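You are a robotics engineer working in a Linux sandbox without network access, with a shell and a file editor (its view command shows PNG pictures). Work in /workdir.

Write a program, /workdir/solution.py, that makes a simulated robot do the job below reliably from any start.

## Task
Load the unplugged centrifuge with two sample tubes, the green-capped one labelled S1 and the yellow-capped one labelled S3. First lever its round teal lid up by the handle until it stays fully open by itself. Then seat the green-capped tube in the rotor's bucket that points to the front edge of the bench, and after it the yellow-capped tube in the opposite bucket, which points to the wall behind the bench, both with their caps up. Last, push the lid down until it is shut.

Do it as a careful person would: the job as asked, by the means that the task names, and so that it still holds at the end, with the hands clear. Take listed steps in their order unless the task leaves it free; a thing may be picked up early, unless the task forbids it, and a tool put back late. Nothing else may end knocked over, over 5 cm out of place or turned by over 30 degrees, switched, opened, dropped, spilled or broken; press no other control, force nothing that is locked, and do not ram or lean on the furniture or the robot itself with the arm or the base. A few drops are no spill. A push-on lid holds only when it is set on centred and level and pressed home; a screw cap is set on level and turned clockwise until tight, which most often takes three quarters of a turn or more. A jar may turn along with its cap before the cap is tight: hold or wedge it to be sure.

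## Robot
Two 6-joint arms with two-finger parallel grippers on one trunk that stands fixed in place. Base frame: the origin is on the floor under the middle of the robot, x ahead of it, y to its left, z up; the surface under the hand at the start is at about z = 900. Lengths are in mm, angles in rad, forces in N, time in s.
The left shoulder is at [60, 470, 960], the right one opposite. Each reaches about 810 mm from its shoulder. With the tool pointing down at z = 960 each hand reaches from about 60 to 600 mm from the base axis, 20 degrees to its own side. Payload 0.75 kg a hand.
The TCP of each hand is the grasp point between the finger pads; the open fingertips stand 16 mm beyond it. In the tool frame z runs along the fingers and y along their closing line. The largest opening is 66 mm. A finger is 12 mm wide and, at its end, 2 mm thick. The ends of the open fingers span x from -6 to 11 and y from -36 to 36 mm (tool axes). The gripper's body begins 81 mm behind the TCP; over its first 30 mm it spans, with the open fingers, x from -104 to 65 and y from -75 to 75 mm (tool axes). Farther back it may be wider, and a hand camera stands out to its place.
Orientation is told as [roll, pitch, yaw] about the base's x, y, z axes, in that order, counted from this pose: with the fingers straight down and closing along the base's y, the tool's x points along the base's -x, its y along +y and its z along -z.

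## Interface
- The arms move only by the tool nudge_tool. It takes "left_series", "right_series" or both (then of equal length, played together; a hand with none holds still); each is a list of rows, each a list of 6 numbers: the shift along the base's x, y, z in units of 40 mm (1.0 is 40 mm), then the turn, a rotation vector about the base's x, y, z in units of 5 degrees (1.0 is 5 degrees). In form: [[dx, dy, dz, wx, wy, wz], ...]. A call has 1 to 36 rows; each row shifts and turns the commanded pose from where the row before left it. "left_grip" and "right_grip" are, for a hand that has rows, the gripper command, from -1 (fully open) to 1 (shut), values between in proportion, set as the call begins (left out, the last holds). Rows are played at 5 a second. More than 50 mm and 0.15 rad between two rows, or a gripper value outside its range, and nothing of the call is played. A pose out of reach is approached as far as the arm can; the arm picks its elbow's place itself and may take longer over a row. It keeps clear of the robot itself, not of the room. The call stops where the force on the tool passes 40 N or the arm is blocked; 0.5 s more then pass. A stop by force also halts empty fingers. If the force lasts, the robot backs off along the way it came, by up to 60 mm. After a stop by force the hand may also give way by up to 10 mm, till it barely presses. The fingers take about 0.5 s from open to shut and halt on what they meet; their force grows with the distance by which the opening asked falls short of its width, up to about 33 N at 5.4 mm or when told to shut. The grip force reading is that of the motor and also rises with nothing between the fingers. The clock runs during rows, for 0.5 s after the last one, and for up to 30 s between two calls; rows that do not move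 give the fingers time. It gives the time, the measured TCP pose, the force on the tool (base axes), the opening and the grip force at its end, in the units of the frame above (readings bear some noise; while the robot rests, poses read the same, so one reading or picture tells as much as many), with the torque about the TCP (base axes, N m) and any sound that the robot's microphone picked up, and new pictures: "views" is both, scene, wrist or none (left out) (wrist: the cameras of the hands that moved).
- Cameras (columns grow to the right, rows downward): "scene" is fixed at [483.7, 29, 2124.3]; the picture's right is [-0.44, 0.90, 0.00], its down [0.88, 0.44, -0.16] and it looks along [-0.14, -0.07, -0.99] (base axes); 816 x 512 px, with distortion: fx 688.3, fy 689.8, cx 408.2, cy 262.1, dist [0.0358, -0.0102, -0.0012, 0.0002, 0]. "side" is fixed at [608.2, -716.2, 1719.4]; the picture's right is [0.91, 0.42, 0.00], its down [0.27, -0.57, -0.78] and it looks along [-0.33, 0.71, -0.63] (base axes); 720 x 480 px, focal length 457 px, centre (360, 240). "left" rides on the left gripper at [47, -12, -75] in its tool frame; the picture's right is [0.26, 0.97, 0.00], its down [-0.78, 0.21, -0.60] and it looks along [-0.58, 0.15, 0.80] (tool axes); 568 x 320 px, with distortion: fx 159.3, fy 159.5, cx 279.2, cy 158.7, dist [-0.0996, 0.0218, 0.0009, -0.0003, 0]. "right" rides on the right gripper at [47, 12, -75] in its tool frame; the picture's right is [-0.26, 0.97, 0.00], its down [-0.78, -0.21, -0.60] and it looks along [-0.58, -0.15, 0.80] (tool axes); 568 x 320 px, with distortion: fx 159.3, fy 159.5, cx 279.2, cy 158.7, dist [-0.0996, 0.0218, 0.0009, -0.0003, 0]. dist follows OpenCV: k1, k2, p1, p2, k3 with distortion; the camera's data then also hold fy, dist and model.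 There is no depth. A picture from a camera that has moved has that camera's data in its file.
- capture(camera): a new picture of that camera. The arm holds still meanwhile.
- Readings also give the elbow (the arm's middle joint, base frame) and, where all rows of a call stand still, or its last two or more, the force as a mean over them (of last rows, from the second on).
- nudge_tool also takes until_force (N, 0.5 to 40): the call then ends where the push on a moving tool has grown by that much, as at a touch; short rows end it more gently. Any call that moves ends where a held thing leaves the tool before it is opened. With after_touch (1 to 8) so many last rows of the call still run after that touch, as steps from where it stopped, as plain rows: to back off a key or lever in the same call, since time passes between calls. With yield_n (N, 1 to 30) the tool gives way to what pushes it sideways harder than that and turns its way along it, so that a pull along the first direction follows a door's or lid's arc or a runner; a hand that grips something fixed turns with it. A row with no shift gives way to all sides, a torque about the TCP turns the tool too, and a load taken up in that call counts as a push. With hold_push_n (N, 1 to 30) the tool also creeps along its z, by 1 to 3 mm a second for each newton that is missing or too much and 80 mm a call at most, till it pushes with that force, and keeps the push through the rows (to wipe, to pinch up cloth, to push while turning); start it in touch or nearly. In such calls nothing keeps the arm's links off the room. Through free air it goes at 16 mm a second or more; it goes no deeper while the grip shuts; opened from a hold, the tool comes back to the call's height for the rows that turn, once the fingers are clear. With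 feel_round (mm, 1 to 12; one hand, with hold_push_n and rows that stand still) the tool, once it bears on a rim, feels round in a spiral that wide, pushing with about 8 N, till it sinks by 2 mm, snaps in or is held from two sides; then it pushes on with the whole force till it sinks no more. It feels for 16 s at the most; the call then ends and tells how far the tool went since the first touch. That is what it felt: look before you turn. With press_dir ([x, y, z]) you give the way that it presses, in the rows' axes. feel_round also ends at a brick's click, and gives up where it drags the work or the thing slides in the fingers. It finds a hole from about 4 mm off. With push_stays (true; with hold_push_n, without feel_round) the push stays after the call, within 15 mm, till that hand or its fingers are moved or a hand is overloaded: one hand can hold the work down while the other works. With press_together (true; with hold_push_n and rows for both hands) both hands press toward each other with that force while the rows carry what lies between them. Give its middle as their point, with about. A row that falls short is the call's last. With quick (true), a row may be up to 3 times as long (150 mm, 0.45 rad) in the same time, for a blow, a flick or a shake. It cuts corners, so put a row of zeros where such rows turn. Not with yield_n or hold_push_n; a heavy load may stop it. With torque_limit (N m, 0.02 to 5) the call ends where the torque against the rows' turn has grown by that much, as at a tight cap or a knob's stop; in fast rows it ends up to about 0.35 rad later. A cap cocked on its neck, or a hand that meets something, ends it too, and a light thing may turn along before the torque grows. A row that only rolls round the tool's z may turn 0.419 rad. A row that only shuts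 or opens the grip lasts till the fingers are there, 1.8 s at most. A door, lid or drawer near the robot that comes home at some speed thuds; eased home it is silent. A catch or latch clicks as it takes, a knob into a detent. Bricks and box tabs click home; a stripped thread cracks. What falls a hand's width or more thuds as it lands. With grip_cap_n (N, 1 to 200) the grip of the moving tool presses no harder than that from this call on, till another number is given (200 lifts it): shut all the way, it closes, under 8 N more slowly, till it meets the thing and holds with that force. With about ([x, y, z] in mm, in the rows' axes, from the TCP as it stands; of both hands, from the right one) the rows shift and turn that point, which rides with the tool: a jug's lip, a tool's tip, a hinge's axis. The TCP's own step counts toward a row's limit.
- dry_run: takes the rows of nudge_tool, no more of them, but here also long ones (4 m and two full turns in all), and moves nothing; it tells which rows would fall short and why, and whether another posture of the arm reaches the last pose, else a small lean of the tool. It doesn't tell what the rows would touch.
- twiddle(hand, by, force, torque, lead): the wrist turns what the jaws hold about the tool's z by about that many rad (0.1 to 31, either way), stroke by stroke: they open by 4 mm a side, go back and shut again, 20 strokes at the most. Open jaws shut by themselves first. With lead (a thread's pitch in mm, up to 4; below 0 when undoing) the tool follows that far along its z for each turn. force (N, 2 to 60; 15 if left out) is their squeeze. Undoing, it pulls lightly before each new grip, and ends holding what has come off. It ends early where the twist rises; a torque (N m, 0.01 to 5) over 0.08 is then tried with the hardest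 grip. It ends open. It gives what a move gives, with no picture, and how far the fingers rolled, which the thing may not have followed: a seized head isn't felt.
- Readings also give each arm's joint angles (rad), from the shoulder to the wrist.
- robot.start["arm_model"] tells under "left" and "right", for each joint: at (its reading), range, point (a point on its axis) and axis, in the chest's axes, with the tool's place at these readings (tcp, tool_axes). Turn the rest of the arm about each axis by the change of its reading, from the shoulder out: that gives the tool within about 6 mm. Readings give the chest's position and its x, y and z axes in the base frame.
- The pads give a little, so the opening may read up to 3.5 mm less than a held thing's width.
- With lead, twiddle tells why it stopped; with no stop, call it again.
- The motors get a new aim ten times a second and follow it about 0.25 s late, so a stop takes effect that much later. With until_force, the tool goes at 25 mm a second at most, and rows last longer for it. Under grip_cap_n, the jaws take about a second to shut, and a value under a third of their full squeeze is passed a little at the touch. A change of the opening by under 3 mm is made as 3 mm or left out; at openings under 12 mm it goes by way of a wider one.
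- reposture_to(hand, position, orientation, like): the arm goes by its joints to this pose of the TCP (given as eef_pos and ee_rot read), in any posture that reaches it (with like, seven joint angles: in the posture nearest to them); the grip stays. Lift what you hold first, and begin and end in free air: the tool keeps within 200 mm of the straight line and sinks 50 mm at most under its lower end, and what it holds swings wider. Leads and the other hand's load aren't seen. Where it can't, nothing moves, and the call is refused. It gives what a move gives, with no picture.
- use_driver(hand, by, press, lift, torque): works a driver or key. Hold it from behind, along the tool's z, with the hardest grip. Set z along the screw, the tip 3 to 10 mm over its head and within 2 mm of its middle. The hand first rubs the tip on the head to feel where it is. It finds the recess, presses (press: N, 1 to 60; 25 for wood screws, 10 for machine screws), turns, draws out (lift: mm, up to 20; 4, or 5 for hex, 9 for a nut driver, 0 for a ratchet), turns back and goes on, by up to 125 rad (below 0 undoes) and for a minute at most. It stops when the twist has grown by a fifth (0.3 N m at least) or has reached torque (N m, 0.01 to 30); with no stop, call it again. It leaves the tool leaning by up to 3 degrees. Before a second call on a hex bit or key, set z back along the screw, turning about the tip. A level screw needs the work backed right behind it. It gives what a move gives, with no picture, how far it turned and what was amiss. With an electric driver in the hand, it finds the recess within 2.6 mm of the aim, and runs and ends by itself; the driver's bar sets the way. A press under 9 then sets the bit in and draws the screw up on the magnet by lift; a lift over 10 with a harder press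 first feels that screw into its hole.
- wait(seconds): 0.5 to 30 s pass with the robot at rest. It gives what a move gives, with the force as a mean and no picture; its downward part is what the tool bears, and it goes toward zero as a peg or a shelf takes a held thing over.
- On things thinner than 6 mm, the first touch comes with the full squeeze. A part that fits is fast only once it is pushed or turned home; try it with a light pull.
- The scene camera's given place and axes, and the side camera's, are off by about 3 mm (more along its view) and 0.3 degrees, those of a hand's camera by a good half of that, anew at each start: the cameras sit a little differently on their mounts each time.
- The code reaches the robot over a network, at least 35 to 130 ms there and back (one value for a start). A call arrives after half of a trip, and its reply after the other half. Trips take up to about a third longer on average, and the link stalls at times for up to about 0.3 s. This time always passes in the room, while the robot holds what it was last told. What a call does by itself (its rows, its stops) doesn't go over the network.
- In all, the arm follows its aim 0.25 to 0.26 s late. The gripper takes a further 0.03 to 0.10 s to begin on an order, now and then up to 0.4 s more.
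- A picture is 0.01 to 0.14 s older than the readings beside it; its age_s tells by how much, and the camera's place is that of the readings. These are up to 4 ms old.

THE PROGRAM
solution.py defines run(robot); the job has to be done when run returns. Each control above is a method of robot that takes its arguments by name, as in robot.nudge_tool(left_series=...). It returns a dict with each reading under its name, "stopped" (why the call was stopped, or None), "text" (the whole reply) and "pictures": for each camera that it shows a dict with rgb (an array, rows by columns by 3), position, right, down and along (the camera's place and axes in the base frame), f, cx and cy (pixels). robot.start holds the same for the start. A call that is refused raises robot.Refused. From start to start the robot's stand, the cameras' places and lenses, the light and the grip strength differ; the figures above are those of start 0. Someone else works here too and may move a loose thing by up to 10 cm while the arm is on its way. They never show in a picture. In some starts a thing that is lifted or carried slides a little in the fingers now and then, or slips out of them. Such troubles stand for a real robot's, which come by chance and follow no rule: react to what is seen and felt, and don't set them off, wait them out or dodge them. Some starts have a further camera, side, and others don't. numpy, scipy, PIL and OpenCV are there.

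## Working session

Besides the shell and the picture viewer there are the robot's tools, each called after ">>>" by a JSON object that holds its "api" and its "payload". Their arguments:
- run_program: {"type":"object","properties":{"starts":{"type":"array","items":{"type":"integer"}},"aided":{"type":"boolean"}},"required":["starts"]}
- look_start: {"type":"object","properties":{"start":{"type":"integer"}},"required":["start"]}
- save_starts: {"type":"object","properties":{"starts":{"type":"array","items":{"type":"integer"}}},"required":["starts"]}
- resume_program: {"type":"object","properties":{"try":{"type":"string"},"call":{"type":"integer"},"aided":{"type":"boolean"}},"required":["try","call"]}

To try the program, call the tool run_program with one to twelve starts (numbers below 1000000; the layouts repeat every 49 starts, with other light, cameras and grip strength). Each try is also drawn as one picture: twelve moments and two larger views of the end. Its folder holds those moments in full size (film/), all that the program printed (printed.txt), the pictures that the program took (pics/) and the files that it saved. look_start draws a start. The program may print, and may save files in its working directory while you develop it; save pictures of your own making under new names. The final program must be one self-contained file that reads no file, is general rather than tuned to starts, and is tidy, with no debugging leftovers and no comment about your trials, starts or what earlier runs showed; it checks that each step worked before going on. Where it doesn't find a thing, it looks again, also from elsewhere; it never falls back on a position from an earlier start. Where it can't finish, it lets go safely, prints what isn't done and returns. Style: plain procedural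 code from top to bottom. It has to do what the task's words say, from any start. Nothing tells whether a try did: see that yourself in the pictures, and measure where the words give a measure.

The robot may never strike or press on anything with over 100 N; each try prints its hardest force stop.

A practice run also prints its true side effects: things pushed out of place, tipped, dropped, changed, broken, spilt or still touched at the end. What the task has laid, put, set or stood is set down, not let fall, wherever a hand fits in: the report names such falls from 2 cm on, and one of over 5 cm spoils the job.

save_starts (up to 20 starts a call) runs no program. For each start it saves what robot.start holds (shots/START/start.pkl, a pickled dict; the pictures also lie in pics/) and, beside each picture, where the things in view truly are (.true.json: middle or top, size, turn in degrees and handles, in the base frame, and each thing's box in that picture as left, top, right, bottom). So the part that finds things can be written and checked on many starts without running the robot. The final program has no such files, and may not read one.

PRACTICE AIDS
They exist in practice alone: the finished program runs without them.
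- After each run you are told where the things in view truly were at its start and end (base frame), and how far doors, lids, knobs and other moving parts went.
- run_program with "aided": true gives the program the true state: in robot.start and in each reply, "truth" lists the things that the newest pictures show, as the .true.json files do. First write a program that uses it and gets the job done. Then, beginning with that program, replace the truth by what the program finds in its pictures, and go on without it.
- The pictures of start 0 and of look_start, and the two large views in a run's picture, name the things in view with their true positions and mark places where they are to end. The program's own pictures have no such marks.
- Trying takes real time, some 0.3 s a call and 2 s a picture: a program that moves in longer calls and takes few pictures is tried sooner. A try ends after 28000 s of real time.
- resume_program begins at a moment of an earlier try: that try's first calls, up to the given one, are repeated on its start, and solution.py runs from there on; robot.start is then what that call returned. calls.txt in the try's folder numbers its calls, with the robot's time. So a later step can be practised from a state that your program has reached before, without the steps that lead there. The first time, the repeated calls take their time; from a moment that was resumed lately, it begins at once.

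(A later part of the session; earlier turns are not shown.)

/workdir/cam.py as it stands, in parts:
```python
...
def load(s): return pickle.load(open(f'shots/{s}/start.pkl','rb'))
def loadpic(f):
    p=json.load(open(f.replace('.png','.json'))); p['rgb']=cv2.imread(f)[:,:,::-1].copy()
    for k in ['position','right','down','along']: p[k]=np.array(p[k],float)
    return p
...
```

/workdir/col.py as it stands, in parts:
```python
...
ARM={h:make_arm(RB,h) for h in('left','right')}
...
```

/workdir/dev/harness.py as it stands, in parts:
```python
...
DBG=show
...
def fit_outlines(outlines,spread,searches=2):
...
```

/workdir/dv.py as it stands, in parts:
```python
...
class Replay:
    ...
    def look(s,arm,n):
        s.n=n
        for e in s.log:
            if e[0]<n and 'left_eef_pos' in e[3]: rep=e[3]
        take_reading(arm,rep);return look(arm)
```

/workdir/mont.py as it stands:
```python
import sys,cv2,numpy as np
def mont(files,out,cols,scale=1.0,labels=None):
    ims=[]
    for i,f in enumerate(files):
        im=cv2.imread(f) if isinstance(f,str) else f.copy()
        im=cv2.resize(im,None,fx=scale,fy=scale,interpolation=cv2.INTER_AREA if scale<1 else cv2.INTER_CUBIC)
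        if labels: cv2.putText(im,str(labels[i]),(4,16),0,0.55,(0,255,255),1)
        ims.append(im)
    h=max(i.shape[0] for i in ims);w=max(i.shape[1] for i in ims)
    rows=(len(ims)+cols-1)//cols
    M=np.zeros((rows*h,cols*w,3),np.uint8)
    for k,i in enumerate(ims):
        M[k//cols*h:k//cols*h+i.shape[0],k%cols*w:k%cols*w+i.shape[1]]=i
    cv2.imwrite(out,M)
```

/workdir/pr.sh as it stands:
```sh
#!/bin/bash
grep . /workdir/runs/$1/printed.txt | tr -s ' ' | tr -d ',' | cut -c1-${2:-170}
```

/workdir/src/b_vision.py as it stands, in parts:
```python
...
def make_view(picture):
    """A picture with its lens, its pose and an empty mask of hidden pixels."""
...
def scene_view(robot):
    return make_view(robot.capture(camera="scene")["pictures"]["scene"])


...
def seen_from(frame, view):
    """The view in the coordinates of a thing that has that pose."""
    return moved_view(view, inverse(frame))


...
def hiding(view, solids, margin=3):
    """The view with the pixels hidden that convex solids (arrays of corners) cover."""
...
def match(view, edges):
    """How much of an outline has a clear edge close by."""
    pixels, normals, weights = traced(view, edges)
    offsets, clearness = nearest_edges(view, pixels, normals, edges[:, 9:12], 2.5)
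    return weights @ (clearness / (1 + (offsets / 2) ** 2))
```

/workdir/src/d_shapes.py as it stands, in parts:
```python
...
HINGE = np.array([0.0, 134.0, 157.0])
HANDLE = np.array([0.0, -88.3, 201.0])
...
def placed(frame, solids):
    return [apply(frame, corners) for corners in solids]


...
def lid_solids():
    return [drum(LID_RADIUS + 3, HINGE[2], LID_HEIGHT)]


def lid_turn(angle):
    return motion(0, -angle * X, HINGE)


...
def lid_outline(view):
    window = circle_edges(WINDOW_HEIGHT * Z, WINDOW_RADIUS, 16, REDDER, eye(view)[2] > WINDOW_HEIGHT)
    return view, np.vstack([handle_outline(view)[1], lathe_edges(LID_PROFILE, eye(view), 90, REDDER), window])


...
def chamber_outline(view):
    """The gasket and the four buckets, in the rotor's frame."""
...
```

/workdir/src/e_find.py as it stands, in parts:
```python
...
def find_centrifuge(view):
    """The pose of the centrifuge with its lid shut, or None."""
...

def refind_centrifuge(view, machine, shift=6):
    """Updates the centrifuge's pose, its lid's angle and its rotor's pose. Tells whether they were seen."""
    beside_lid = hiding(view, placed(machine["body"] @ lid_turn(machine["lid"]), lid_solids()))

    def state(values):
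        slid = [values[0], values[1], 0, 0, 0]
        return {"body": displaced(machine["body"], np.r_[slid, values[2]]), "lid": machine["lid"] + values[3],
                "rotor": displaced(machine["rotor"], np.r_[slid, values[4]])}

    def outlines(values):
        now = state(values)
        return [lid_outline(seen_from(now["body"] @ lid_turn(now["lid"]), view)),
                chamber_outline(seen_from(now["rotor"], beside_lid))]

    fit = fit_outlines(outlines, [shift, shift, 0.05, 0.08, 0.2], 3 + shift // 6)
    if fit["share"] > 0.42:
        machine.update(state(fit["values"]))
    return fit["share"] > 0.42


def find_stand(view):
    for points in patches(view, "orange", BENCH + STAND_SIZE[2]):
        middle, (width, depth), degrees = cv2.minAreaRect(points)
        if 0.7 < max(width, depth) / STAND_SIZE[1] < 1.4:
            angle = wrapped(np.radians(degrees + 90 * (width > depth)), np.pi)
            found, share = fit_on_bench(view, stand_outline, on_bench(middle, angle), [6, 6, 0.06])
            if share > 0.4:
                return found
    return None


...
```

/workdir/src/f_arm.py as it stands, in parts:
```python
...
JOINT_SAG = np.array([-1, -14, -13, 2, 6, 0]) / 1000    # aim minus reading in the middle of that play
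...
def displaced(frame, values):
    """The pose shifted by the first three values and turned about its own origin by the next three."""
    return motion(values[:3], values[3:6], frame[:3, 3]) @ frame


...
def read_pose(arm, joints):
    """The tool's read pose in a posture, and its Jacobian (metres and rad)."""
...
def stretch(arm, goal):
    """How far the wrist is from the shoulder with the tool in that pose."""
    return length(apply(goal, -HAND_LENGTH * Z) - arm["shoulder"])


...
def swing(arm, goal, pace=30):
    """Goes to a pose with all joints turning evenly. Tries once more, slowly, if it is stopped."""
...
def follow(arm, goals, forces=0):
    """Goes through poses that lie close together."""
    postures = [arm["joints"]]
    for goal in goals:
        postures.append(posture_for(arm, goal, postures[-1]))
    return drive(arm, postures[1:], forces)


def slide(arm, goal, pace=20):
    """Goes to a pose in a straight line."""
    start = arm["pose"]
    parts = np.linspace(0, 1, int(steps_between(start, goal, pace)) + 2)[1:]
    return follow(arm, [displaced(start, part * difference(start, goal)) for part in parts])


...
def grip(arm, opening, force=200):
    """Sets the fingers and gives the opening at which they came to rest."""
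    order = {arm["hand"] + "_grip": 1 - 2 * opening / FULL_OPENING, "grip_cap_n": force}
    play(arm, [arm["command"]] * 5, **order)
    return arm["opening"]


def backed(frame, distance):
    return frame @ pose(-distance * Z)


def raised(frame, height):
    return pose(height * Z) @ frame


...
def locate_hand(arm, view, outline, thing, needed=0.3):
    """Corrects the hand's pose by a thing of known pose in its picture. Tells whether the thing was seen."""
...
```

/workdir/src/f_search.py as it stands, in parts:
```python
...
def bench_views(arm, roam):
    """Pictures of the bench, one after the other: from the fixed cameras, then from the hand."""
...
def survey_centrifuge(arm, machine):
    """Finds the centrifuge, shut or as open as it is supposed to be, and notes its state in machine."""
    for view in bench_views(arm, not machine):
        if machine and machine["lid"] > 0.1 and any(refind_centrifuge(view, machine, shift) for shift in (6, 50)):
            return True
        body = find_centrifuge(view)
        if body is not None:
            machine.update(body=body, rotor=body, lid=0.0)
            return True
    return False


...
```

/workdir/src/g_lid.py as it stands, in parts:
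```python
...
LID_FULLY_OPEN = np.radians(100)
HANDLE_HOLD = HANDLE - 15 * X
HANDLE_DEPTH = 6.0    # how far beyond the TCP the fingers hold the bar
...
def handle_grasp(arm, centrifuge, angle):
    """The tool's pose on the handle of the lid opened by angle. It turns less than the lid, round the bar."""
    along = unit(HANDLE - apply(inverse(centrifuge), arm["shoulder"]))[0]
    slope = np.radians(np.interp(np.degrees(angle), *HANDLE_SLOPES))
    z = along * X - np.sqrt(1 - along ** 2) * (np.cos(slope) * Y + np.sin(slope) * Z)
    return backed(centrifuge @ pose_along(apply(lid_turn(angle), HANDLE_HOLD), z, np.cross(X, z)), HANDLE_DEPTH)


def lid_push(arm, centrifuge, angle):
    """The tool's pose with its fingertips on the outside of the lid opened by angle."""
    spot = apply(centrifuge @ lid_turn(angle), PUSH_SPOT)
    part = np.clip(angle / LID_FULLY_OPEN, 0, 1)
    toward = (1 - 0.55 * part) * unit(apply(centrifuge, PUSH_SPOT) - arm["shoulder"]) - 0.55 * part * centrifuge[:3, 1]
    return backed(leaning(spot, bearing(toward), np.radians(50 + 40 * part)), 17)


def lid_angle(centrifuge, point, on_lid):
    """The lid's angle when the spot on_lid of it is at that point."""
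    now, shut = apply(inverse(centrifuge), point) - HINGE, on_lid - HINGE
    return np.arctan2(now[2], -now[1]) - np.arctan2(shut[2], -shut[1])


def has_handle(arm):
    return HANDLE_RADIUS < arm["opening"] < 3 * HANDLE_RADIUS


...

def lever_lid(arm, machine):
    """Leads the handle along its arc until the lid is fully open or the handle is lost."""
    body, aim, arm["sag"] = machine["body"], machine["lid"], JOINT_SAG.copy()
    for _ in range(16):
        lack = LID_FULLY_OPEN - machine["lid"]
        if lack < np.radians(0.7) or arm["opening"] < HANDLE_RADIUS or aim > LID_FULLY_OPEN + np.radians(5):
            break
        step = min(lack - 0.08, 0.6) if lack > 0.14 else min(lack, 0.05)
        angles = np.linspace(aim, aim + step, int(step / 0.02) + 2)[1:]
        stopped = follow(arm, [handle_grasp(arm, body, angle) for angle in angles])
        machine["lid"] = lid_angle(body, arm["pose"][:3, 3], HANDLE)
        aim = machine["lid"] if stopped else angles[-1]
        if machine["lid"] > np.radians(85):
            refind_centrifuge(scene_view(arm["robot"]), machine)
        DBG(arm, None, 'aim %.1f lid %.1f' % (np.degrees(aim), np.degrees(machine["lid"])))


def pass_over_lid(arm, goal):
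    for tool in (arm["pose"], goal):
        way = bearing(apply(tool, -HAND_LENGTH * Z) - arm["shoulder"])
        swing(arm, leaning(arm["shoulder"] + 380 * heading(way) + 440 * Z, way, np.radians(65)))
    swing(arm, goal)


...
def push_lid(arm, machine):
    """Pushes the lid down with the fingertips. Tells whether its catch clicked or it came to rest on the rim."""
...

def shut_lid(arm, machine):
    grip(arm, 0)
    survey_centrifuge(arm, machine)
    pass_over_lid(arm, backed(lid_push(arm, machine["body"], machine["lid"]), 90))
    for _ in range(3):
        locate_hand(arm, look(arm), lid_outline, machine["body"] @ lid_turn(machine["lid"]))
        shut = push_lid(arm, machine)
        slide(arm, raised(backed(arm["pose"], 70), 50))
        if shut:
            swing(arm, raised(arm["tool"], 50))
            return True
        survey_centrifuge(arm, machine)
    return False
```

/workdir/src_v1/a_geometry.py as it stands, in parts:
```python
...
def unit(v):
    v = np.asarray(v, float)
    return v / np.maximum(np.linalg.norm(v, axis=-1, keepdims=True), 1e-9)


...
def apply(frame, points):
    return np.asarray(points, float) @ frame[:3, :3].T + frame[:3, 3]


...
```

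>>> {"api": "run_program", "payload": {"starts": [24,50,21], "aided": true}}

```text
start 24: the program ran to its end; ended at 82 s after 34 calls; force stops 3, the hardest at 40 N; side effects: none; picture: runs/022_start24/film.png
truly, at the start (base frame, mm): centrifuge lid middle [540.0, 51.0, 1063.0], turned to -0.0 degrees (shut 0.0, open 100.0); sample tube middle [522.0, -200.0, 938.0], turned -90.0 degrees; sample tube middle [522.0, -320.0, 938.0], turned -90.0 degrees; notebook cover middle [490.0, 500.0, 912.0], turned to -0.0 degrees (shut 0.0, open 175.0); notebook middle [490.0, 500.0, 905.0], turned -90.0 degrees; tube cap middle [493.0, -320.0, 938.0], turned -90.0 degrees; bench centrifuge cord middle [557.0, 328.0, 911.0]; tube cap middle [493.0, -200.0, 938.0], turned -90.0 degrees; tube stand middle [540.0, -260.0, 915.0], turned -90.0 degrees; marker pen middle [650.0, 500.0, 909.0], turned -90.0 degrees
truly, at the end (base frame, mm): centrifuge lid middle [540.0, 51.0, 1063.0], turned to -0.0 degrees (shut 0.0, open 100.0); sample tube middle [522.0, -200.0, 938.0], turned -90.0 degrees; sample tube middle [522.0, -320.0, 938.0], turned -90.0 degrees; centrifuge rotor middle [540.0, 50.0, 994.0], turned to 0.0 degrees (shut 0.0, open 360.0); bench centrifuge middle [540.0, 52.0, 976.0], turned 0.0 degrees; centrifuge start button middle [570.0, -82.0, 942.0], slid to -0.0 (shut 0.0, open 3.0); centrifuge stop button middle [598.0, -82.0, 942.0], slid to -0.0 (shut 0.0, open 3.0); centrifuge mains switch middle [635.0, -85.0, 941.0], turned to -12.0 degrees (shut -12.0, open 12.0); tube cap middle [493.0, -200.0, 938.0], turned -90.0 degrees; tube cap middle [493.0, -320.0, 938.0], turned -90.0 degrees; tube stand middle [540.0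, -260.0, 915.0], turned -90.0 degrees; bench centrifuge cord middle [557.0, 328.0, 911.0]
truly, parts that move: centrifuge lid turns from 0 (shut) to 100 (open) degrees: -0 at the start, -0 to 71.8 on the way, -0 at the end; notebook cover turns from 0 (shut) to 175 (open) degrees: -0 at the start, -0 to -0 on the way, -0 at the end; centrifuge rotor turns from 0 (shut) to 360 (open) degrees: -0 at the start, -0 to -0 on the way, 0 at the end; centrifuge start button slides from 0 (shut) to 3 (open) mm: -0 at the start, -0 to -0 on the way, -0 at the end; centrifuge stop button slides from 0 (shut) to 3 (open) mm: -0 at the start, -0 to -0 on the way, -0 at the end; centrifuge mains switch turns from -12 (shut) to 12 (open) degrees: -12 at the start, -12 to -12 on the way, -12 at the end

start 50: the program ran to its end; ended at 92 s after 34 calls; force stops 1, the hardest at 40 N; side effects: none; picture: runs/022_start50/film.png
truly, at the start (base frame, mm): centrifuge lid middle [590.0, 101.0, 1063.0], turned to -0.0 degrees (shut 0.0, open 100.0); sample tube middle [572.0, -150.0, 938.0], turned -90.0 degrees; sample tube middle [572.0, -270.0, 938.0], turned -90.0 degrees; notebook cover middle [540.0, 550.0, 912.0], turned to -0.0 degrees (shut 0.0, open 175.0); notebook middle [540.0, 550.0, 905.0], turned -90.0 degrees; tube cap middle [543.0, -270.0, 938.0], turned -90.0 degrees; bench centrifuge cord middle [607.0, 378.0, 911.0]
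truly, at the end (base frame, mm): centrifuge lid middle [588.0, 99.0, 1063.0], turned to -0.0 degrees (shut 0.0, open 100.0); sample tube middle [572.0, -150.0, 938.0], turned -90.0 degrees; sample tube middle [572.0, -270.0, 938.0], turned -90.0 degrees; centrifuge rotor middle [588.0, 98.0, 994.0], turned to -0.3 degrees (shut 0.0, open 360.0); bench centrifuge middle [588.0, 100.0, 976.0], turned -1.0 degrees; centrifuge start button middle [616.0, -34.0, 942.0], slid to -0.0 (shut 0.0, open 3.0); centrifuge stop button middle [644.0, -35.0, 942.0], slid to -0.0 (shut 0.0, open 3.0); centrifuge mains switch middle [680.0, -38.0, 941.0], turned to -12.0 degrees (shut -12.0, open 12.0); tube cap middle [543.0, -150.0, 938.0], turned -90.0 degrees; tube stand middle [590.0, -210.0, 915.0], turned -90.0 degrees; tube cap middle [543.0, -270.0, 938.0], turned -90.0 degrees; bench centrifuge cord middle [607.0, 378.0, 911.0]
truly, parts that move: centrifuge lid turns from 0 (shut) to 100 (open) degrees: -0 at the start, -0 to 70.9 on the way, -0 at the end; notebook cover turns from 0 (shut) to 175 (open) degrees: -0 at the start, -0 to -0 on the way, -0 at the end; centrifuge rotor turns from 0 (shut) to 360 (open) degrees: -0 at the start, -0.3 to -0 on the way, -0.3 at the end; centrifuge start button slides from 0 (shut) to 3 (open) mm: -0 at the start, -0 to -0 on the way, -0 at the end; centrifuge stop button slides from 0 (shut) to 3 (open) mm: -0 at the start, -0 to -0 on the way, -0 at the end; centrifuge mains switch turns from -12 (shut) to 12 (open) degrees: -12 at the start, -12 to -12 on the way, -12 at the end

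start 21: the program ran to its end; ended at 92 s after 35 calls; force stops 2, the hardest at 44 N; side effects: none; picture: runs/022_start21/film.png
truly, at the start (base frame, mm): centrifuge lid middle [440.0, 151.0, 1063.0], turned to -0.0 degrees (shut 0.0, open 100.0); sample tube middle [422.0, -100.0, 938.0], turned -90.0 degrees; left centrifuge bucket top [385.0, 150.0, 980.0], turned 0.0 degrees; sample tube middle [422.0, -220.0, 938.0], turned -90.0 degrees; notebook cover middle [390.0, 600.0, 912.0], turned to -0.0 degrees (shut 0.0, open 175.0); bench centrifuge cord middle [457.0, 428.0, 911.0]; notebook middle [390.0, 600.0, 905.0], turned -90.0 degrees; tube cap middle [393.0, -220.0, 938.0], turned -90.0 degrees; marker pen middle [550.0, 600.0, 909.0], turned -90.0 degrees; centrifuge rotor middle [440.0, 150.0, 994.0], turned to -0.0 degrees (shut 0.0, open 360.0); bench centrifuge middle [440.0, 152.0, 976.0], turned 0.0 degrees; gas manifold middle [622.0, -615.0, 994.0], turned -90.0 degrees; tube stand middle [440.0, -160.0, 915.0], turned -90.0 degrees; vial head middle [669.0, -583.0, 998.0], turned -90.0 degrees; vial head middle [661.0, -646.0, 1000.0], turned -90.0 degrees; tube cap middle [393.0, -100.0, 938.0], turned -90.0 degrees
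truly, at the end (base frame, mm): centrifuge lid middle [439.0, 151.0, 1077.0], turned to 6.0 degrees (shut 0.0, open 100.0); sample tube middle [422.0, -100.0, 938.0], turned -90.0 degrees; left centrifuge bucket top [384.0, 150.0, 980.0], turned -1.0 degrees; sample tube middle [422.0, -220.0, 938.0], turned -90.0 degrees; centrifuge rotor middle [439.0, 149.0, 994.0], turned to -0.1 degrees (shut 0.0, open 360.0); bench centrifuge middle [439.0, 151.0, 976.0], turned -1.0 degrees; centrifuge mains switch middle [533.0, 14.0, 941.0], turned to -12.0 degrees (shut -12.0, open 12.0); tube cap middle [393.0, -100.0, 938.0], turned -90.0 degrees; tube cap middle [393.0, -220.0, 938.0], turned -90.0 degrees; tube stand middle [440.0, -160.0, 915.0], turned -90.0 degrees; gas manifold middle [622.0, -615.0, 994.0], turned -90.0 degrees; vial head middle [669.0, -583.0, 998.0], turned -90.0 degrees; bench centrifuge cord middle [457.0, 428.0, 911.0]; vial head middle [661.0, -646.0, 1000.0], turned -90.0 degrees
truly, parts that move: centrifuge lid turns from 0 (shut) to 100 (open) degrees: -0 at the start, -0 to 69 on the way, 6 at the end; notebook cover turns from 0 (shut) to 175 (open) degrees: -0 at the start, -0 to -0 on the way, -0 at the end; centrifuge rotor turns from 0 (shut) to 360 (open) degrees: -0 at the start, -0.1 to -0 on the way, -0.1 at the end; centrifuge mains switch turns from -12 (shut) to 12 (open) degrees: -12 at the start, -12 to -12 on the way, -12 at the end
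```

```bash
cd /workdir && for s in 24 50 21; do echo == $s; ./pr.sh 022_start$s 130 | grep -v 'stopped in'; done
```

```text
== 24
grasp True
[10] held l t 18.8 [ 515.5 -29.8 1106. ] err [-0.4 -1.5 1.8] [ 0.1 -0.1 0.4] F [-8. 8. 0.] gap 9.8 q [0.86 0.61 0.85 -0.26 0.73 1.
push 10 aim 3.4 lid 2.0 Ft -18 Fr 4 Fx -8 lag [-35 -61 -22 5 -21 -33] gap 9.8 
push 10 aim 8.0 lid 9.4 Ft -9 Fr -13 Fx 1 lag [-39 -47 -8 12 -26 -28] gap 9.8 
push 10 aim 17.2 lid 18.3 Ft -8 Fr -22 Fx 7 lag [-49 -53 9 21 -36 -38] gap 9.8 
push 10 aim 34.4 lid 36.0 Ft -12 Fr -10 Fx -0 lag [-56 -41 15 42 -34 -56] gap 9.8 
push 10 aim 51.6 lid 53.8 Ft -14 Fr -7 Fx 5 lag [-51 -23 17 92 -10 -104] gap 9.8 
push 10 aim 68.8 lid 70.2 Ft -13 Fr -8 Fx 11 lag [-34 -15 24 63 6 -68] gap 9.8 
down aim 5.7 lid 6.9 Ft -5 Fr 15 Fx -9 lag [1 8 12 15 6 -15] gap 9.8 
 [19] t=51.1 ['heard: click']
down aim -1.1 lid 0.3 Ft 16 Fr -22 Fx 18 lag [6 14 42 19 -5 -10] gap 9.8 
push 16 aim 3.4 lid 4.8 Ft -19 Fr -2 Fx -7 lag [-39 -80 -21 -2 -17 -27] gap 9.8 
push 16 aim 8.0 lid 7.0 Ft -4 Fr 13 Fx -9 lag [1 14 13 -2 -6 0] gap 9.5 STOP
push 16 aim 17.2 lid 7.1 Ft -4 Fr 12 Fx -8 lag [1 14 13 -2 -6 0] gap 9.5 STOP
push 16 aim 34.4 lid 7.1 Ft -5 Fr 17 Fx -12 lag [1 14 13 -2 -6 0] gap 9.5 STOP
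down aim 5.7 lid 7.3 Ft -9 Fr 5 Fx 2 lag [8 6 18 2 7 -1] gap 9.8 
 [25] t=60.1 ['heard: click']
down aim -1.1 lid 1.0 Ft 2 Fr -6 Fx 10 lag [13 30 17 6 18 -3] gap 9.8 
push 5 aim 3.4 lid 5.3 Ft -6 Fr 2 Fx -2 lag [-10 -14 3 -1 -11 -14] gap 9.8 
push 5 aim 8.0 lid 8.2 Ft -3 Fr -26 Fx 15 lag [-16 -54 43 -12 -47 3] gap 9.8 
push 5 aim 17.2 lid 17.5 Ft -7 Fr -24 Fx 16 lag [-22 -48 32 5 -36 -16] gap 9.8 
push 5 aim 34.4 lid 33.6 Ft -12 Fr -15 Fx 13 lag [-35 -52 44 68 -41 -78] gap 9.8 
down aim 5.7 lid 10.2 Ft -0 Fr 12 Fx -8 lag [11 26 15 -7 0 1] gap 9.8 
 [31] t=77.7 ['heard: click']
down aim -1.1 lid 0.9 Ft 10 Fr -19 Fx 16 lag [11 26 23 14 12 -6] gap 9.8 
real 193 calls 34
== 50
grasp True
[10] held l t 19.1 [ 559.4 9.3 1105.3] err [ 0.4 -0.8 1.6] [0.2 0.3 0.5] F [-14. 13. -0.] gap 9.9 q [0.77 0.59 0.94 -0.43 0.62 1.4
push 10 aim 3.4 lid 5.7 Ft -14 Fr 7 Fx -14 lag [-32 -49 -11 3 -23 -29] gap 9.9 
push 10 aim 8.0 lid 11.1 Ft -5 Fr -18 Fx 10 lag [-38 -47 6 9 -30 -32] gap 9.9 
push 10 aim 17.2 lid 20.8 Ft -8 Fr -16 Fx 8 lag [-47 -45 17 3 -39 -23] gap 9.7 
push 10 aim 34.4 lid 38.7 Ft -11 Fr -12 Fx 3 lag [-56 -31 20 51 -36 -58] gap 9.9 
push 10 aim 51.6 lid 55.2 Ft -11 Fr -7 Fx 1 lag [-54 -17 26 93 -21 -101] gap 9.9 
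push 10 aim 68.8 lid 70.8 Ft -10 Fr -9 Fx 5 lag [-39 -3 24 51 0 -58] gap 9.9 
down aim 5.7 lid 7.3 Ft -2 Fr 5 Fx 3 lag [5 4 18 20 7 -16] gap 9.4 
 [19] t=53.7 ['heard: click']
down aim -1.1 lid 0.2 Ft 11 Fr -9 Fx 13 lag [7 18 32 30 1 -16] gap 9.2 
push 16 aim 3.4 lid 11.5 Ft -16 Fr 10 Fx -18 lag [-36 -51 -10 -6 -20 -23] gap 7.6 
push 16 aim 8.0 lid 17.7 Ft -9 Fr -19 Fx 6 lag [-45 -54 23 7 -41 -26] gap 7.1 
push 16 aim 17.2 lid 27.6 Ft -10 Fr -17 Fx 3 lag [-57 -44 18 17 -35 -43] gap 7.1 
push 16 aim 34.4 lid 46.8 Ft -11 Fr -12 Fx 3 lag [-55 -25 20 29 -28 -50] gap 6.9 
down aim 5.7 lid 48.7 Ft -1 Fr 4 Fx -5 lag [1 14 13 -2 -6 0] gap 6.9 STOP
 [25] t=68.6 ['heard: click']
down aim -1.1 lid -0.2 Ft 7 Fr -21 Fx 28 lag [8 28 11 -7 20 70] gap 8.1 
push 5 aim 3.4 lid 3.7 Ft -15 Fr -3 Fx 1 lag [-18 -37 -1 -30 -12 53] gap 7.8 
push 5 aim 8.0 lid 8.9 Ft -7 Fr -24 Fx 20 lag [-24 -33 8 -19 -15 39] gap 7.8 
push 5 aim 17.2 lid 18.6 Ft -5 Fr -21 Fx 17 lag [-29 -31 18 -23 -26 40] gap 7.6 
push 5 aim 34.4 lid 35.9 Ft -10 Fr -15 Fx 12 lag [-36 -23 22 -1 -30 16] gap 7.6 
down aim 5.7 lid 9.4 Ft -3 Fr 8 Fx -4 lag [2 31 -3 1 17 19] gap 7.6 
 [31] t=87.1 ['heard: click']
down aim -1.1 lid -0.1 Ft 9 Fr -21 Fx 27 lag [8 27 16 -6 14 63] gap 7.8 
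real 216 calls 34
== 21
grasp True
[11] held l t 19.4 [ 426.9 65.5 1106.4] err [1.5 0.7 2.2] [0.1 0.8 0.3] F [-13. 14. 0.] gap 9.9 q [0.91 0.06 1.66 -0.45 0.47 1.54]
push 10 aim 3.4 lid 5.6 Ft -17 Fr 15 Fx -14 lag [-21 -33 -19 14 -27 -42] gap 9.9 
push 10 aim 8.0 lid 10.7 Ft -4 Fr -6 Fx -3 lag [-25 -32 -1 14 -41 -38] gap 9.9 
push 10 aim 17.2 lid 19.6 Ft -7 Fr -4 Fx -5 lag [-31 -35 5 39 -46 -56] gap 9.9 
push 10 aim 34.4 lid 37.5 Ft -8 Fr -4 Fx 3 lag [-34 -24 1 100 -17 -107] gap 9.9 
push 10 aim 51.6 lid 53.3 Ft -11 Fr -5 Fx 4 lag [-38 -26 13 63 11 -63] gap 9.9 
push 10 aim 68.8 lid 70.7 Ft -11 Fr -8 Fx 14 lag [-22 -14 14 16 24 -22] gap 9.9 
down aim 5.7 lid 7.2 Ft -2 Fr 7 Fx 0 lag [2 17 1 31 -1 -37] gap 9.9 
 [20] t=52.6 ['heard: click']
down aim -1.1 lid 0.3 Ft 15 Fr -9 Fx 6 lag [5 23 23 35 -6 -30] gap 9.9 
push 16 aim 3.4 lid 9.8 Ft -16 Fr 21 Fx -17 lag [-24 -34 -16 20 -41 -48] gap 9.9 
push 16 aim 8.0 lid 14.8 Ft -7 Fr -1 Fx -3 lag [-25 -38 2 27 -45 -51] gap 9.6 
push 16 aim 17.2 lid 25.2 Ft -9 Fr -11 Fx 6 lag [-25 -33 4 60 -33 -71] gap 7.9 
push 16 aim 34.4 lid 42.5 Ft -7 Fr -7 Fx 7 lag [-31 -24 2 94 -10 -104] gap 7.9 
down aim 5.7 lid 44.0 Ft 1 Fr -0 Fx -1 lag [1 14 13 -2 -6 0] gap 7.9 STOP
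down aim -1.1 lid 16.2 Ft -2 Fr -16 Fx 10 lag [1 14 13 -2 -6 0] gap 7.9 STOP
push 5 aim 3.4 lid 14.3 Ft 8 Fr -13 Fx 13 lag [20 50 18 -5 6 13] gap 7.6 
push 5 aim 8.0 lid 14.3 Ft -7 Fr -26 Fx 23 lag [7 -8 19 -4 -2 8] gap 7.6 
push 5 aim 17.2 lid 23.8 Ft -9 Fr -22 Fx 22 lag [11 -6 23 -20 -14 20] gap 7.6 
push 5 aim 34.4 lid 39.8 Ft -9 Fr -12 Fx 21 lag [6 -13 22 43 -9 -53] gap 7.6 
down aim 5.7 lid 13.4 Ft 1 Fr -6 Fx 14 lag [22 49 7 11 28 1] gap 7.6 
down aim -1.1 lid 5.0 Ft 7 Fr -29 Fx 25 lag [13 50 27 10 16 13] gap 7.6 
real 205 calls 35
```

```bash
cd /workdir && python - <<'E'
p='src/g_lid.py';s=open(p).read()
a=s.index('def lever_lid');b=s.index('def pass_over_lid')
s=s[:a]+'''def lifting_force(centrifuge, angle):
    """The force on the handle that bears the lid at that angle."""
    way = (centrifuge @ lid_turn(angle))[:3, :3] @ unit(np.cross(HANDLE - HINGE, X))
    return LID_LOAD * max(np.cos(angle), 0) * way


def lever_lid(arm, machine):
    """Leads the handle along its arc until the lid is fully open or the handle is lost."""
    aim = begun = machine["lid"]
    body, arm["sag"] = machine["body"], JOINT_SAG.copy()
    for _ in range(16):
        lack = LID_FULLY_OPEN - machine["lid"]
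        if lack < np.radians(0.7) or not has_handle(arm) or aim > LID_FULLY_OPEN + np.radians(5):
            break
        step = min(lack - 0.08, 0.6) if lack > 0.14 else min(lack, 0.05)
        angles = np.linspace(aim, aim + step, int(step / 0.02) + 2)[1:]
        forces = [min((angle - begun) / 0.06, 1) * lifting_force(body, angle) for angle in angles]
        stopped = follow(arm, [handle_grasp(arm, body, angle) for angle in angles], forces)
        aim, machine["lid"] = angles[-1], lid_angle(body, apply(arm["pose"], HANDLE_DEPTH * Z), HANDLE)
        if stopped:
            aim = begun = machine["lid"]
        if machine["lid"] > np.radians(85):
            refind_centrifuge(scene_view(arm["robot"]), machine, [machine["lid"]])
        DBG(arm, None, 'aim %.1f lid %.1f' % (np.degrees(aim), np.degrees(machine["lid"])))


'''+s[b:]
s=s.replace('''HANDLE_HOLD = HANDLE''','''LID_LOAD = 9.0    # what it takes to start the lid up by its handle, in N
HANDLE_HOLD = HANDLE''',1)
a=s.index('def shut_lid')
s=s[:a]+'''def shut_lid(arm, machine):
    grip(arm, 0)
    survey_centrifuge(arm, machine)
    for _ in range(3):
        pass_over_lid(arm, backed(lid_push(arm, machine["body"], machine["lid"]), 90))
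        locate_hand(arm, look(arm), lid_outline, machine["body"] @ lid_turn(machine["lid"]))
        came_home = push_lid(arm, machine)
        slide(arm, raised(backed(arm["pose"], 70), 50))
        swing(arm, raised(arm["tool"], 50))
        survey_centrifuge(arm, machine)
        DBG(arm, None, 'seen lid %.1f' % np.degrees(machine["lid"]))
        if came_home and machine["lid"] < 0.15:
            return True
    return False
'''
open(p,'w').write(s)
p='src/e_find.py';s=open(p).read()
a=s.index('def refind_centrifuge');b=s.index('def find_stand')
s=s[:a]+'''def likely_lid_angle(view, body):
    angles = np.radians(np.arange(0, 101, 2))
    return max(angles, key=lambda angle: match(*lid_outline(seen_from(body @ lid_turn(angle), view))))


def fit_centrifuge(view, guess, shift):
    """The state, near guess, of the centrifuge's body, lid and rotor, and the share of their outlines that is seen."""
    beside_lid = hiding(view, placed(guess["body"] @ lid_turn(guess["lid"]), lid_solids()))

    def state(values):
        slid = [values[0], values[1], 0, 0, 0]
        return {"body": displaced(guess["body"], np.r_[slid, values[2]]), "lid": guess["lid"] + values[3],
                "rotor": displaced(guess["rotor"], np.r_[slid, values[4]])}

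    def outlines(values):
        now = state(values)
        return [lid_outline(seen_from(now["body"] @ lid_turn(now["lid"]), view)),
                chamber_outline(seen_from(now["rotor"], beside_lid))]

    fit = fit_outlines(outlines, [shift, shift, 0.05, 0.08, 0.2], 3 + shift // 6)
    return state(fit["values"]), fit["share"]


def refind_centrifuge(view, machine, lid_angles, shift=6):
    """Updates the state of the centrifuge, whose lid is near one of those angles. Tells whether it was seen."""
    fits = [fit_centrifuge(view, dict(machine, lid=angle), shift) for angle in lid_angles]
    state, share = max(fits, key=lambda entry: entry[1])
    if share > 0.42:
        machine.update(state)
    return share > 0.42


'''+s[b:]
open(p,'w').write(s)
p='src/f_search.py';s=open(p).read()
s=s.replace('''    """Finds the centrifuge, shut or as open as it is supposed to be, and notes its state in machine."""
    for view in bench_views(arm, not machine):
        if machine and machine["lid"] > 0.1 and any(refind_centrifuge(view, machine, shift) for shift in (6, 50)):
            return True
''','''    """Finds the centrifuge, where it was or elsewhere, and notes its state in machine."""
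    for view in bench_views(arm, not machine):
        if machine and (refind_centrifuge(view, machine, [machine["lid"], likely_lid_angle(view, machine["body"])])
                        or machine["lid"] > 0.1 and refind_centrifuge(view, machine, [machine["lid"]], 50)):
            return True
''')
open(p,'w').write(s)
E
cat > x37.py <<'E'
from dv import *
from multiprocessing import Pool
def one(d):
    fs=sorted(glob.glob(d+'/pics/*_scene.png'));B=find_centrifuge(make_view(loadpic(fs[0])));out=[]
    for f in fs[1:]:
        v=make_view(loadpic(f));a=likely_lid_angle(v,B);st,sh=fit_centrifuge(v,dict(body=B,rotor=B,lid=a),6)
        st2,sh2=fit_centrifuge(v,dict(body=B,rotor=B,lid=1.745 if a<1.3 else 0.0),6)
        out.append('%.0f>%.1f(%.2f|%.2f)'%(np.degrees(a),np.degrees(st['lid']),sh,sh2))
    return d[9:]+' '+' '.join(out)
if __name__=='__main__':
    cv2.setNumThreads(1)
    for l in Pool(4).map(one,sorted(glob.glob('runs/%s_*'%sys.argv[1]))): print(l)
E
nproc; time OMP_NUM_THREADS=1 OPENBLAS_NUM_THREADS=1 python x37.py 021
```

```text
2
start10 0>1.0(0.52|0.12) 94>94.8(0.69|0.11) 98>97.7(0.70|0.10) 100>99.6(0.71|0.11) 100>99.6(0.71|0.12) 100>99.7(0.72|0.16) 100>99.6(0.67|0.15) 100>99.6(0.68|0.11) 100>99.7(0.65|0.12) 100>99.6(0.65|0.12)
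start12 0>1.0(0.57|0.07) 100>99.6(0.73|0.18) 100>100.3(0.72|0.18) 100>100.3(0.72|0.17) 100>100.3(0.71|0.18) 100>100.3(0.71|0.17) 100>100.3(0.66|0.17) 100>100.3(0.66|0.18)
start14 0>0.2(0.61|0.07) 8>9.1(0.58|0.06) 96>96.1(0.76|0.21) 98>98.6(0.77|0.22) 100>100.0(0.77|0.21) 100>100.0(0.77|0.21) 100>100.0(0.78|0.22) 100>100.0(0.74|0.22) 100>100.0(0.74|0.21) 100>100.0(0.70|0.22) 100>100.0(0.70|0.21)
start15 0>0.1(0.62|0.09) 98>97.9(0.72|0.15) 100>99.7(0.73|0.16) 100>99.7(0.73|0.16) 100>99.7(0.64|0.16) 100>99.7(0.61|0.15) 100>99.7(0.61|0.17) 100>99.7(0.60|0.16) 100>99.7(0.61|0.17)
start16 0>0.7(0.55|0.07) 94>93.5(0.70|0.16) 96>96.5(0.70|0.16) 98>99.3(0.70|0.16) 100>100.2(0.70|0.16) 100>100.3(0.70|0.16) 100>100.3(0.68|0.16) 100>100.4(0.62|0.16) 100>100.4(0.61|0.16) 100>100.4(0.59|0.17) 100>100.4(0.60|0.17)
start17 0>0.9(0.55|0.05) 96>95.9(0.77|0.14) 98>99.4(0.78|0.18) 100>99.8(0.78|0.10) 100>99.8(0.78|0.15) 100>99.8(0.74|0.12) 100>99.8(0.74|0.12) 100>99.8(0.71|0.12) 100>99.8(0.71|0.16)
start18 0>0.1(0.50|0.09) 98>97.8(0.69|0.15) 100>99.8(0.70|0.15) 100>99.8(0.71|0.17) 100>99.8(0.72|0.16) 100>99.8(0.68|0.16) 100>99.8(0.68|0.16) 100>99.8(0.64|0.16) 100>99.8(0.63|0.16)
start21 0>0.2(0.59|0.09) 34>34.3(0.57|0.28) 34>34.3(0.56|0.28) 34>34.3(0.56|0.28) 34>34.3(0.57|0.28) 34>34.3(0.56|0.28) 34>34.3(0.56|0.28)
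start23 0>0.8(0.55|0.11) 98>97.5(0.63|0.13) 100>99.2(0.63|0.12) 100>99.2(0.62|0.14) 100>99.2(0.61|0.12) 100>99.4(0.63|0.16) 100>99.3(0.62|0.11) 100>99.2(0.59|0.15) 100>99.3(0.55|0.16) 100>99.3(0.55|0.15) 100>99.3(0.54|0.16) 100>99.3(0.53|0.17)
start24 0>0.5(0.52|0.10) 8>8.8(0.51|0.15) 96>95.4(0.67|0.15) 98>98.8(0.67|0.16) 100>99.8(0.67|0.14) 100>100.0(0.67|0.18) 100>100.0(0.67|0.16) 100>100.0(0.64|0.15) 100>100.0(0.64|0.14) 100>100.0(0.61|0.14) 100>100.1(0.61|0.19)
start3 0>-0.3(0.61|0.12) 10>12.5(0.16|0.76) 100>100.0(0.76|0.15) 100>100.2(0.76|0.15) 100>100.2(0.76|0.14) 100>100.2(0.72|0.15) 100>100.2(0.72|0.15) 100>100.2(0.68|0.15) 100>100.2(0.69|0.15)
start50 0>1.2(0.51|0.07) 94>94.6(0.67|0.13) 98>97.4(0.68|0.15) 100>100.0(0.68|0.15) 100>99.9(0.69|0.14) 100>99.9(0.69|0.14) 100>99.9(0.65|0.14) 100>99.9(0.66|0.15) 100>99.9(0.61|0.14) 100>99.9(0.60|0.14)
real	4m43.647s
user	8m21.218s
sys	0m36.595s
```

```bash
cd /workdir && ./pr.sh 021_start17 150 | grep -v 'believe\|fit\[' | grep -B4 -A5 '\[146\]'; echo; ./pr.sh 021_start24 150 | grep -v 'believe\|fit\[' | grep -B4 -A4 '\[178\]'; cat fz.py; python - <<'E'
import pickle,numpy as np
for r,ns in(('021_start17',range(143,150)),('021_start24',range(173,181))):
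    for e in pickle.load(open(f'/workdir/runs/{r}/log.pkl','rb')):
        if e[0] in ns and e[1]=='nudge_tool':
            k=[k for k in e[2] if 'series' in k][0];R=np.array(e[2][k])
            print(e[0],k[0],len(R),(R.sum(0)*[40,40,40,5,5,5]).round().tolist(),e[3]['left_eef_pos'],np.round(e[3]['left_wrist_force']).tolist(),np.round(e[3]['left_joint angles'],2).tolist(),(e[3]['stopped'] or '')[:18])
E
```

```text
[137] push [-1.3 0.6 -4.7] l t 261.6 [ 591.6 51.8 1076.1] F [ 22. -23. 8.] gap 17.8 q [0.76 0.64 0.83 -0.43 0.83 0.53]
[139] push [ -1.3 0.8 -19.2] l t 263.6 [ 591.8 51.9 1061.6] F [ 23. -22. 6.] gap 17.8 q [0.76 0.64 0.88 -0.45 0.79 0.56]
[141] push [ 0.3 -1.4 -27.5] l t 265.9 [ 593.3 51.3 1053.2] F [ 20. -20. 5.] gap 17.8 q [0.76 0.64 0.91 -0.46 0.76 0.58]
 hold[142] l share 0.69 slid [-1.5 0.3 0.1] [-0.3 0.9 0. ] cap [ 3.6 -0.1 8. ] tilt 55.5
 [146] t=277.7 stopped in row 9 (left hand): the force on the tool passed its limit at 46 N (the readings are from after the stop); the commanded pose
 seated 1.0
 seated 1.0
CHECKPOINT shut 149
[158] aim 65.4 lid 68.9 l t 306.8 [ 528.2 143.9 1255.6] F [-14. 10. -7.] gap 0.0 q [0.39 0.17 1.24 1.08 0.77 -1.1]
[159] aim 25.3 lid 29.8 l t 313.4 [ 524.8 38.2 1175.7] F [-18. 14. -11.] gap 0.0 q [0.69 0.38 1.02 0.29 0.71 -0.31]

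 hold[168] r share 0.55 slid [-1.1 0.6 -0.1] [ 1.3 -0. -0. ] cap [46.4 -0.2 4.5] tilt -78.1
[169] miss 1.2 r t 303.1 [ 500.4 -96.3 1104.3] err [-0.6 1. 0.6] [-0.1 0.2 0.2] F [11. 3. -2.] gap 14.8 q [0.37 0.45 1.31 1.42 1.18 0.78]
[170] gripped l t 307.9 [ 462.6 -81.7 1142.4] F [-3. 3. 1.] gap 17.8 q [0.89 0.57 0.87 0.15 0.58 -0.87]
 hold[176] l share 0.64 slid [ 0.6 0.2 -0.2] [-0.3 1.7 0. ] cap [2.7 0.5 9.4] tilt 55.8
 [178] t=326.4 stopped in row 3 (left hand): the force on the tool passed its limit at 40 N (the readings are from after the stop); the commanded pose
 hold[179] l share 0.59 slid [ 0.1 0.2 -0.1] [0. 0.1 0. ] cap [2.7 0.7 9.6] tilt 55.9
 hold[181] l share 0.59 slid [-0.3 -0.5 0. ] [ 0.6 -0.5 -0. ] cap [2.9 0.1 9.3] tilt 55.4
[181] line [-3.6 1.3 10.1] l t 329.6 [ 583. 58.1 1090.9] F [ 6. -7. 8.] gap 17.8 q [0.72 0.66 0.73 -0.31 0.94 0.45]
 hold[183] l share 0.56 slid [0.2 0.2 0. ] [-0.2 0.4 0. ] cap [2.7 0.4 9.4] tilt 55.8
import sys,glob,cv2
from mont import mont
run=sys.argv[1];fs=[];x0,y0,x1,y1=map(int,sys.argv[2].split(','));lab=[]
for a in sys.argv[3:]:
    n,_,k=a.partition(':')
    g=sorted(glob.glob(f'runs/{run}/fit_{int(n):03d}_*'))
    for f in ([g[int(k)]] if k else g): fs.append(cv2.imread(f)[y0:y1,x0:x1]);lab.append(a)
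cols=min(len(fs),max(1,int(1500/(x1-x0)/1.5)))
mont(fs,'m.png',cols,1.5,lab)
143 l 6 [0.0, 0.0, 0.0, 0.0, 0.0, 0.0] [591.5, 51.1, 1053.7] [16.0, -17.0, 4.0] [0.76, 0.63, 0.0, 0.91, -0.46, 0.76, 0.58] 
144 l 5 [-1.0, 0.0, 28.0, -1.0, -0.0, 0.0] [591.8, 53.4, 1079.7] [-2.0, 3.0, -8.0] [0.76, 0.63, 0.0, 0.83, -0.44, 0.82, 0.55] 
145 l 11 [-14.0, 18.0, 70.0, 2.0, 4.0, 1.0] [579.3, 66.9, 1146.9] [1.0, -2.0, -7.0] [0.75, 0.8, 0.0, 0.25, -0.32, 1.29, 0.36] 
146 l 15 [-118.0, 53.0, -238.0, 54.0, 50.0, -10.0] [518.2, 108.4, 1020.0] [-4.0, 3.0, -5.0] [0.79, 0.81, 0.0, 0.49, -0.37, 1.66, 0.2] stopped in row 9 (
148 l 17 [-134.0, -79.0, 184.0, -26.0, -45.0, -65.0] [391.7, 23.6, 1200.0] [12.0, -14.0, 7.0] [0.92, 0.04, 0.0, 1.47, 0.07, 0.44, -0.85] 
173 r 18 [-242.0, -322.0, 76.0, -77.0, -40.0, 24.0] [479.3, -77.2, 1137.0] [-4.0, 3.0, 1.0] [0.89, 0.57, 0.0, 0.87, 0.15, 0.58, -0.87] 
174 l 3 [-5.0, 1.0, 37.0, 1.0, 1.0, -2.0] [473.7, -76.3, 1175.3] [-16.0, 17.0, -11.0] [0.89, 0.62, 0.0, 0.64, 0.16, 0.79, -0.87] 
175 l 14 [9.0, 141.0, -9.0, -17.0, 39.0, 58.0] [482.8, 62.8, 1164.1] [-5.0, 5.0, -4.0] [0.88, 0.39, 0.0, 0.87, -0.37, 1.16, 0.56] 
177 l 7 [111.0, 3.0, -27.0, -2.0, -6.0, -0.0] [592.9, 66.6, 1139.3] [-24.0, 21.0, -14.0] [0.72, 0.7, 0.0, 0.5, -0.28, 1.08, 0.39] 
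178 l 8 [-3.0, 3.0, -25.0, -1.0, -1.0, 1.0] [590.7, 66.2, 1133.4] [-23.0, 20.0, -15.0] [0.72, 0.68, 0.0, 0.54, -0.27, 1.06, 0.39] stopped in row 3 (
180 l 4 [7.0, -2.0, -56.0, 2.0, 2.0, 1.0] [596.6, 63.6, 1083.6] [6.0, -7.0, 8.0] [0.72, 0.67, 0.0, 0.72, -0.31, 0.94, 0.45] 
```

```bash
cd /workdir && cat > x38.py <<'E'
import pickle,numpy as np,glob,sys
for d in sorted(glob.glob(f'runs/{sys.argv[1]}_*')):
    out=[]
    for e in pickle.load(open(d+'/log.pkl','rb')):
        if e[1]=='nudge_tool':
            h=[k for k in e[2] if 'series' in k][0].split('_')[0];q=e[3][h+'_joint angles'];F=np.linalg.norm(e[3][h+'_wrist_force'])
            if q[3]<.62 or abs(q[5])<.2 or F>34: out.append('%d%s(e%.2f w%.2f F%.0f)'%(e[0],h[0],q[3],q[5],F))
    print(d[9:],' '.join(out))
E
python x38.py 021; python - <<'E'
import os;os.chdir('/workdir')
from col import *
a=ARM['left'];print(a['range'].round(2).tolist())
for e in(.2,.3,.4,.5,.6,.7,.8,.9,1): print(e,round(stretch(a,read_pose(a,np.array([0,.5,e,0,.8,0]))[0])),end='; ')
E
sed -n 1,60p col.py
```

```text
start10 43l(e1.72 w0.18 F15) 56l(e1.72 w0.17 F3) 100l(e1.72 w0.18 F14) 116l(e1.71 w0.18 F10)
start12 122l(e0.55 w1.40 F25)
start14 12l(e0.99 w0.51 F37) 95l(e0.59 w0.79 F36) 98l(e0.52 w1.46 F34) 168l(e0.52 w0.82 F37) 171l(e0.28 w1.19 F6) 172l(e0.71 w0.93 F40) 174l(e0.76 w0.90 F39) 176l(e0.79 w0.87 F34) 190l(e0.25 w1.33 F14)
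start15 118l(e0.47 w1.44 F7)
start16 49l(e1.74 w0.16 F16) 65l(e1.72 w0.16 F9) 117l(e1.72 w0.19 F15) 139l(e1.71 w0.19 F8)
start17 130l(e0.43 w1.10 F29) 131l(e0.74 w0.89 F37) 132l(e0.76 w0.87 F35) 145l(e0.25 w1.29 F7) 146l(e0.49 w1.66 F7)
start18 116l(e0.36 w1.51 F4) 117l(e0.77 w1.26 F36)
start21 
start23 
start24 108l(e0.69 w0.73 F37) 111l(e0.69 w1.35 F34) 177l(e0.50 w1.08 F35) 178l(e0.54 w1.06 F34) 193l(e0.28 w1.31 F8)
start3 
start50 20l(e1.49 w0.73 F34) 51r(e0.80 w1.03 F36) 60l(e0.61 w0.78 F31) 63l(e0.34 w1.56 F8) 121l(e0.51 w0.86 F31) 124l(e0.35 w1.20 F23) 125l(e0.57 w1.04 F8) 141l(e0.31 w1.29 F14)
[[-3.05, 3.05], [-1.82, 1.22], [0.03, 3.11], [-3.05, 3.05], [-1.83, 2.2], [-3.05, 3.05]]
0.2 606; 0.3 605; 0.4 603; 0.5 599; 0.6 593; 0.7 587; 0.8 578; 0.9 569; 1 557; from dv import *
from scipy.spatial import cKDTree, ConvexHull
class RB: start=load(0)
ARM={h:make_arm(RB,h) for h in('left','right')}
rng=np.random.default_rng(0)
def surf(c,d=6):
    h=ConvexHull(c);P=[c]
    for s in h.simplices:
        a,b,e=c[s];n=int(np.linalg.norm(np.cross(b-a,e-a))/2/d/d)+1
        P.append(rng.dirichlet([.7]*3,n)@c[s])
    return np.vstack(P)
def handpts(h,o):
    sg=-1 if h=='left' else 1
    S=finger_solids(o)+[box((-22,-75,-110),(22,75,-81)),box((-28,-30,-215),(25,30,-110)),box((-104,-21,-125),(-60,21,-85)),box((-60,-21,-150),(-20,21,-115)),box((43,sg*4,-93),(65,sg*24,-76)),box((20,sg*4,-110),(50,sg*24,-90))]
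    return np.vstack([surf(s) for s in S])
HP={(h,o):handpts(h,o) for h in ARM for o in(16,40,66)}
def armpts(h,q,o=40):
    a=ARM[h];T=read_pose(a,q)[0];F=np.eye(4);P=[]
    for ax,p,an in zip(a['axes'],a['points'],q-a['home']):
        P.append(apply(F,p));F=F@motion(0,ax*an,p)
    return np.vstack([apply(T,HP[h,o]),apply(pose_along(P[2],P[4]-P[2],Y+.01*X),FORE)])
FORE=surf(drum(28,0,300),10)
LID=np.vstack([surf(drum(117.5,1057,1070),8),surf(box((-48,-93,1066),(48,-83,1106))),surf(box((-8,-128,1025),(8,-115,1066)))])
BODY=np.vstack([surf(box((-120,-136,900),(120,136,960)),10)]+[[r*heading(a)+z*Z for a in np.linspace(0,6.28,130)] for r in(100,116) for z in range(963,1054,6)]+[[108*heading(a)+1053*Z for a in np.linspace(0,6.28,130)]]+[surf(box((-44,110,1000),(44,145,1068)))]+[surf(drum(12,980,1012))+55*heading(k*np.pi/2) for k in range(4)])
def world(C,ang=100): return cKDTree(np.vstack([BODY,apply(motion(0,-X*np.radians(ang),np.array([0,134,1057.])),LID),surf(box((-53,-395,900),(40,-225,947)),8)])+C)
LAY={'A':(440,50,0),'B':(590,100,0),'C':(540,50,0),'D':(440,150,0)}
LAY={k:np.array(v,float) for k,v in LAY.items()}
WO={k:world(c) for k,c in LAY.items()}
def dist(t,p): return round(t.query(p,distance_upper_bound=99)[0].min().clip(0,99))
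def tool(p,az,t,roll=0):
    az,t,roll=np.radians([az,t,roll])
    return pose_along(p,heading(az)*np.sin(t)-Z*np.cos(t),heading(az+np.pi/2))@pose(0,turn(roll*Z))
def sols(h,G):
    a=ARM[h];out=[]
    for q4,q5,q6 in[(0,1,0),(0,1,2),(0,1,-2),(0,-1,0),(0,-1,2),(0,-1,-2)]:
        b=bearing(apply(G,-200*Z)-a['points'][1])*a['axes'][0][2]
        q=posture_for(a,G,[b,0,1.5,q4,q5,q6]);d=difference(read_pose(a,q)[0],G)
        if length(d[0])+200*length(d[1])<1 and not any(np.abs(q-o).max()<.05 for o in out): out.append(q)
    return sorted(out,key=lambda q:abs(q[3]))
```

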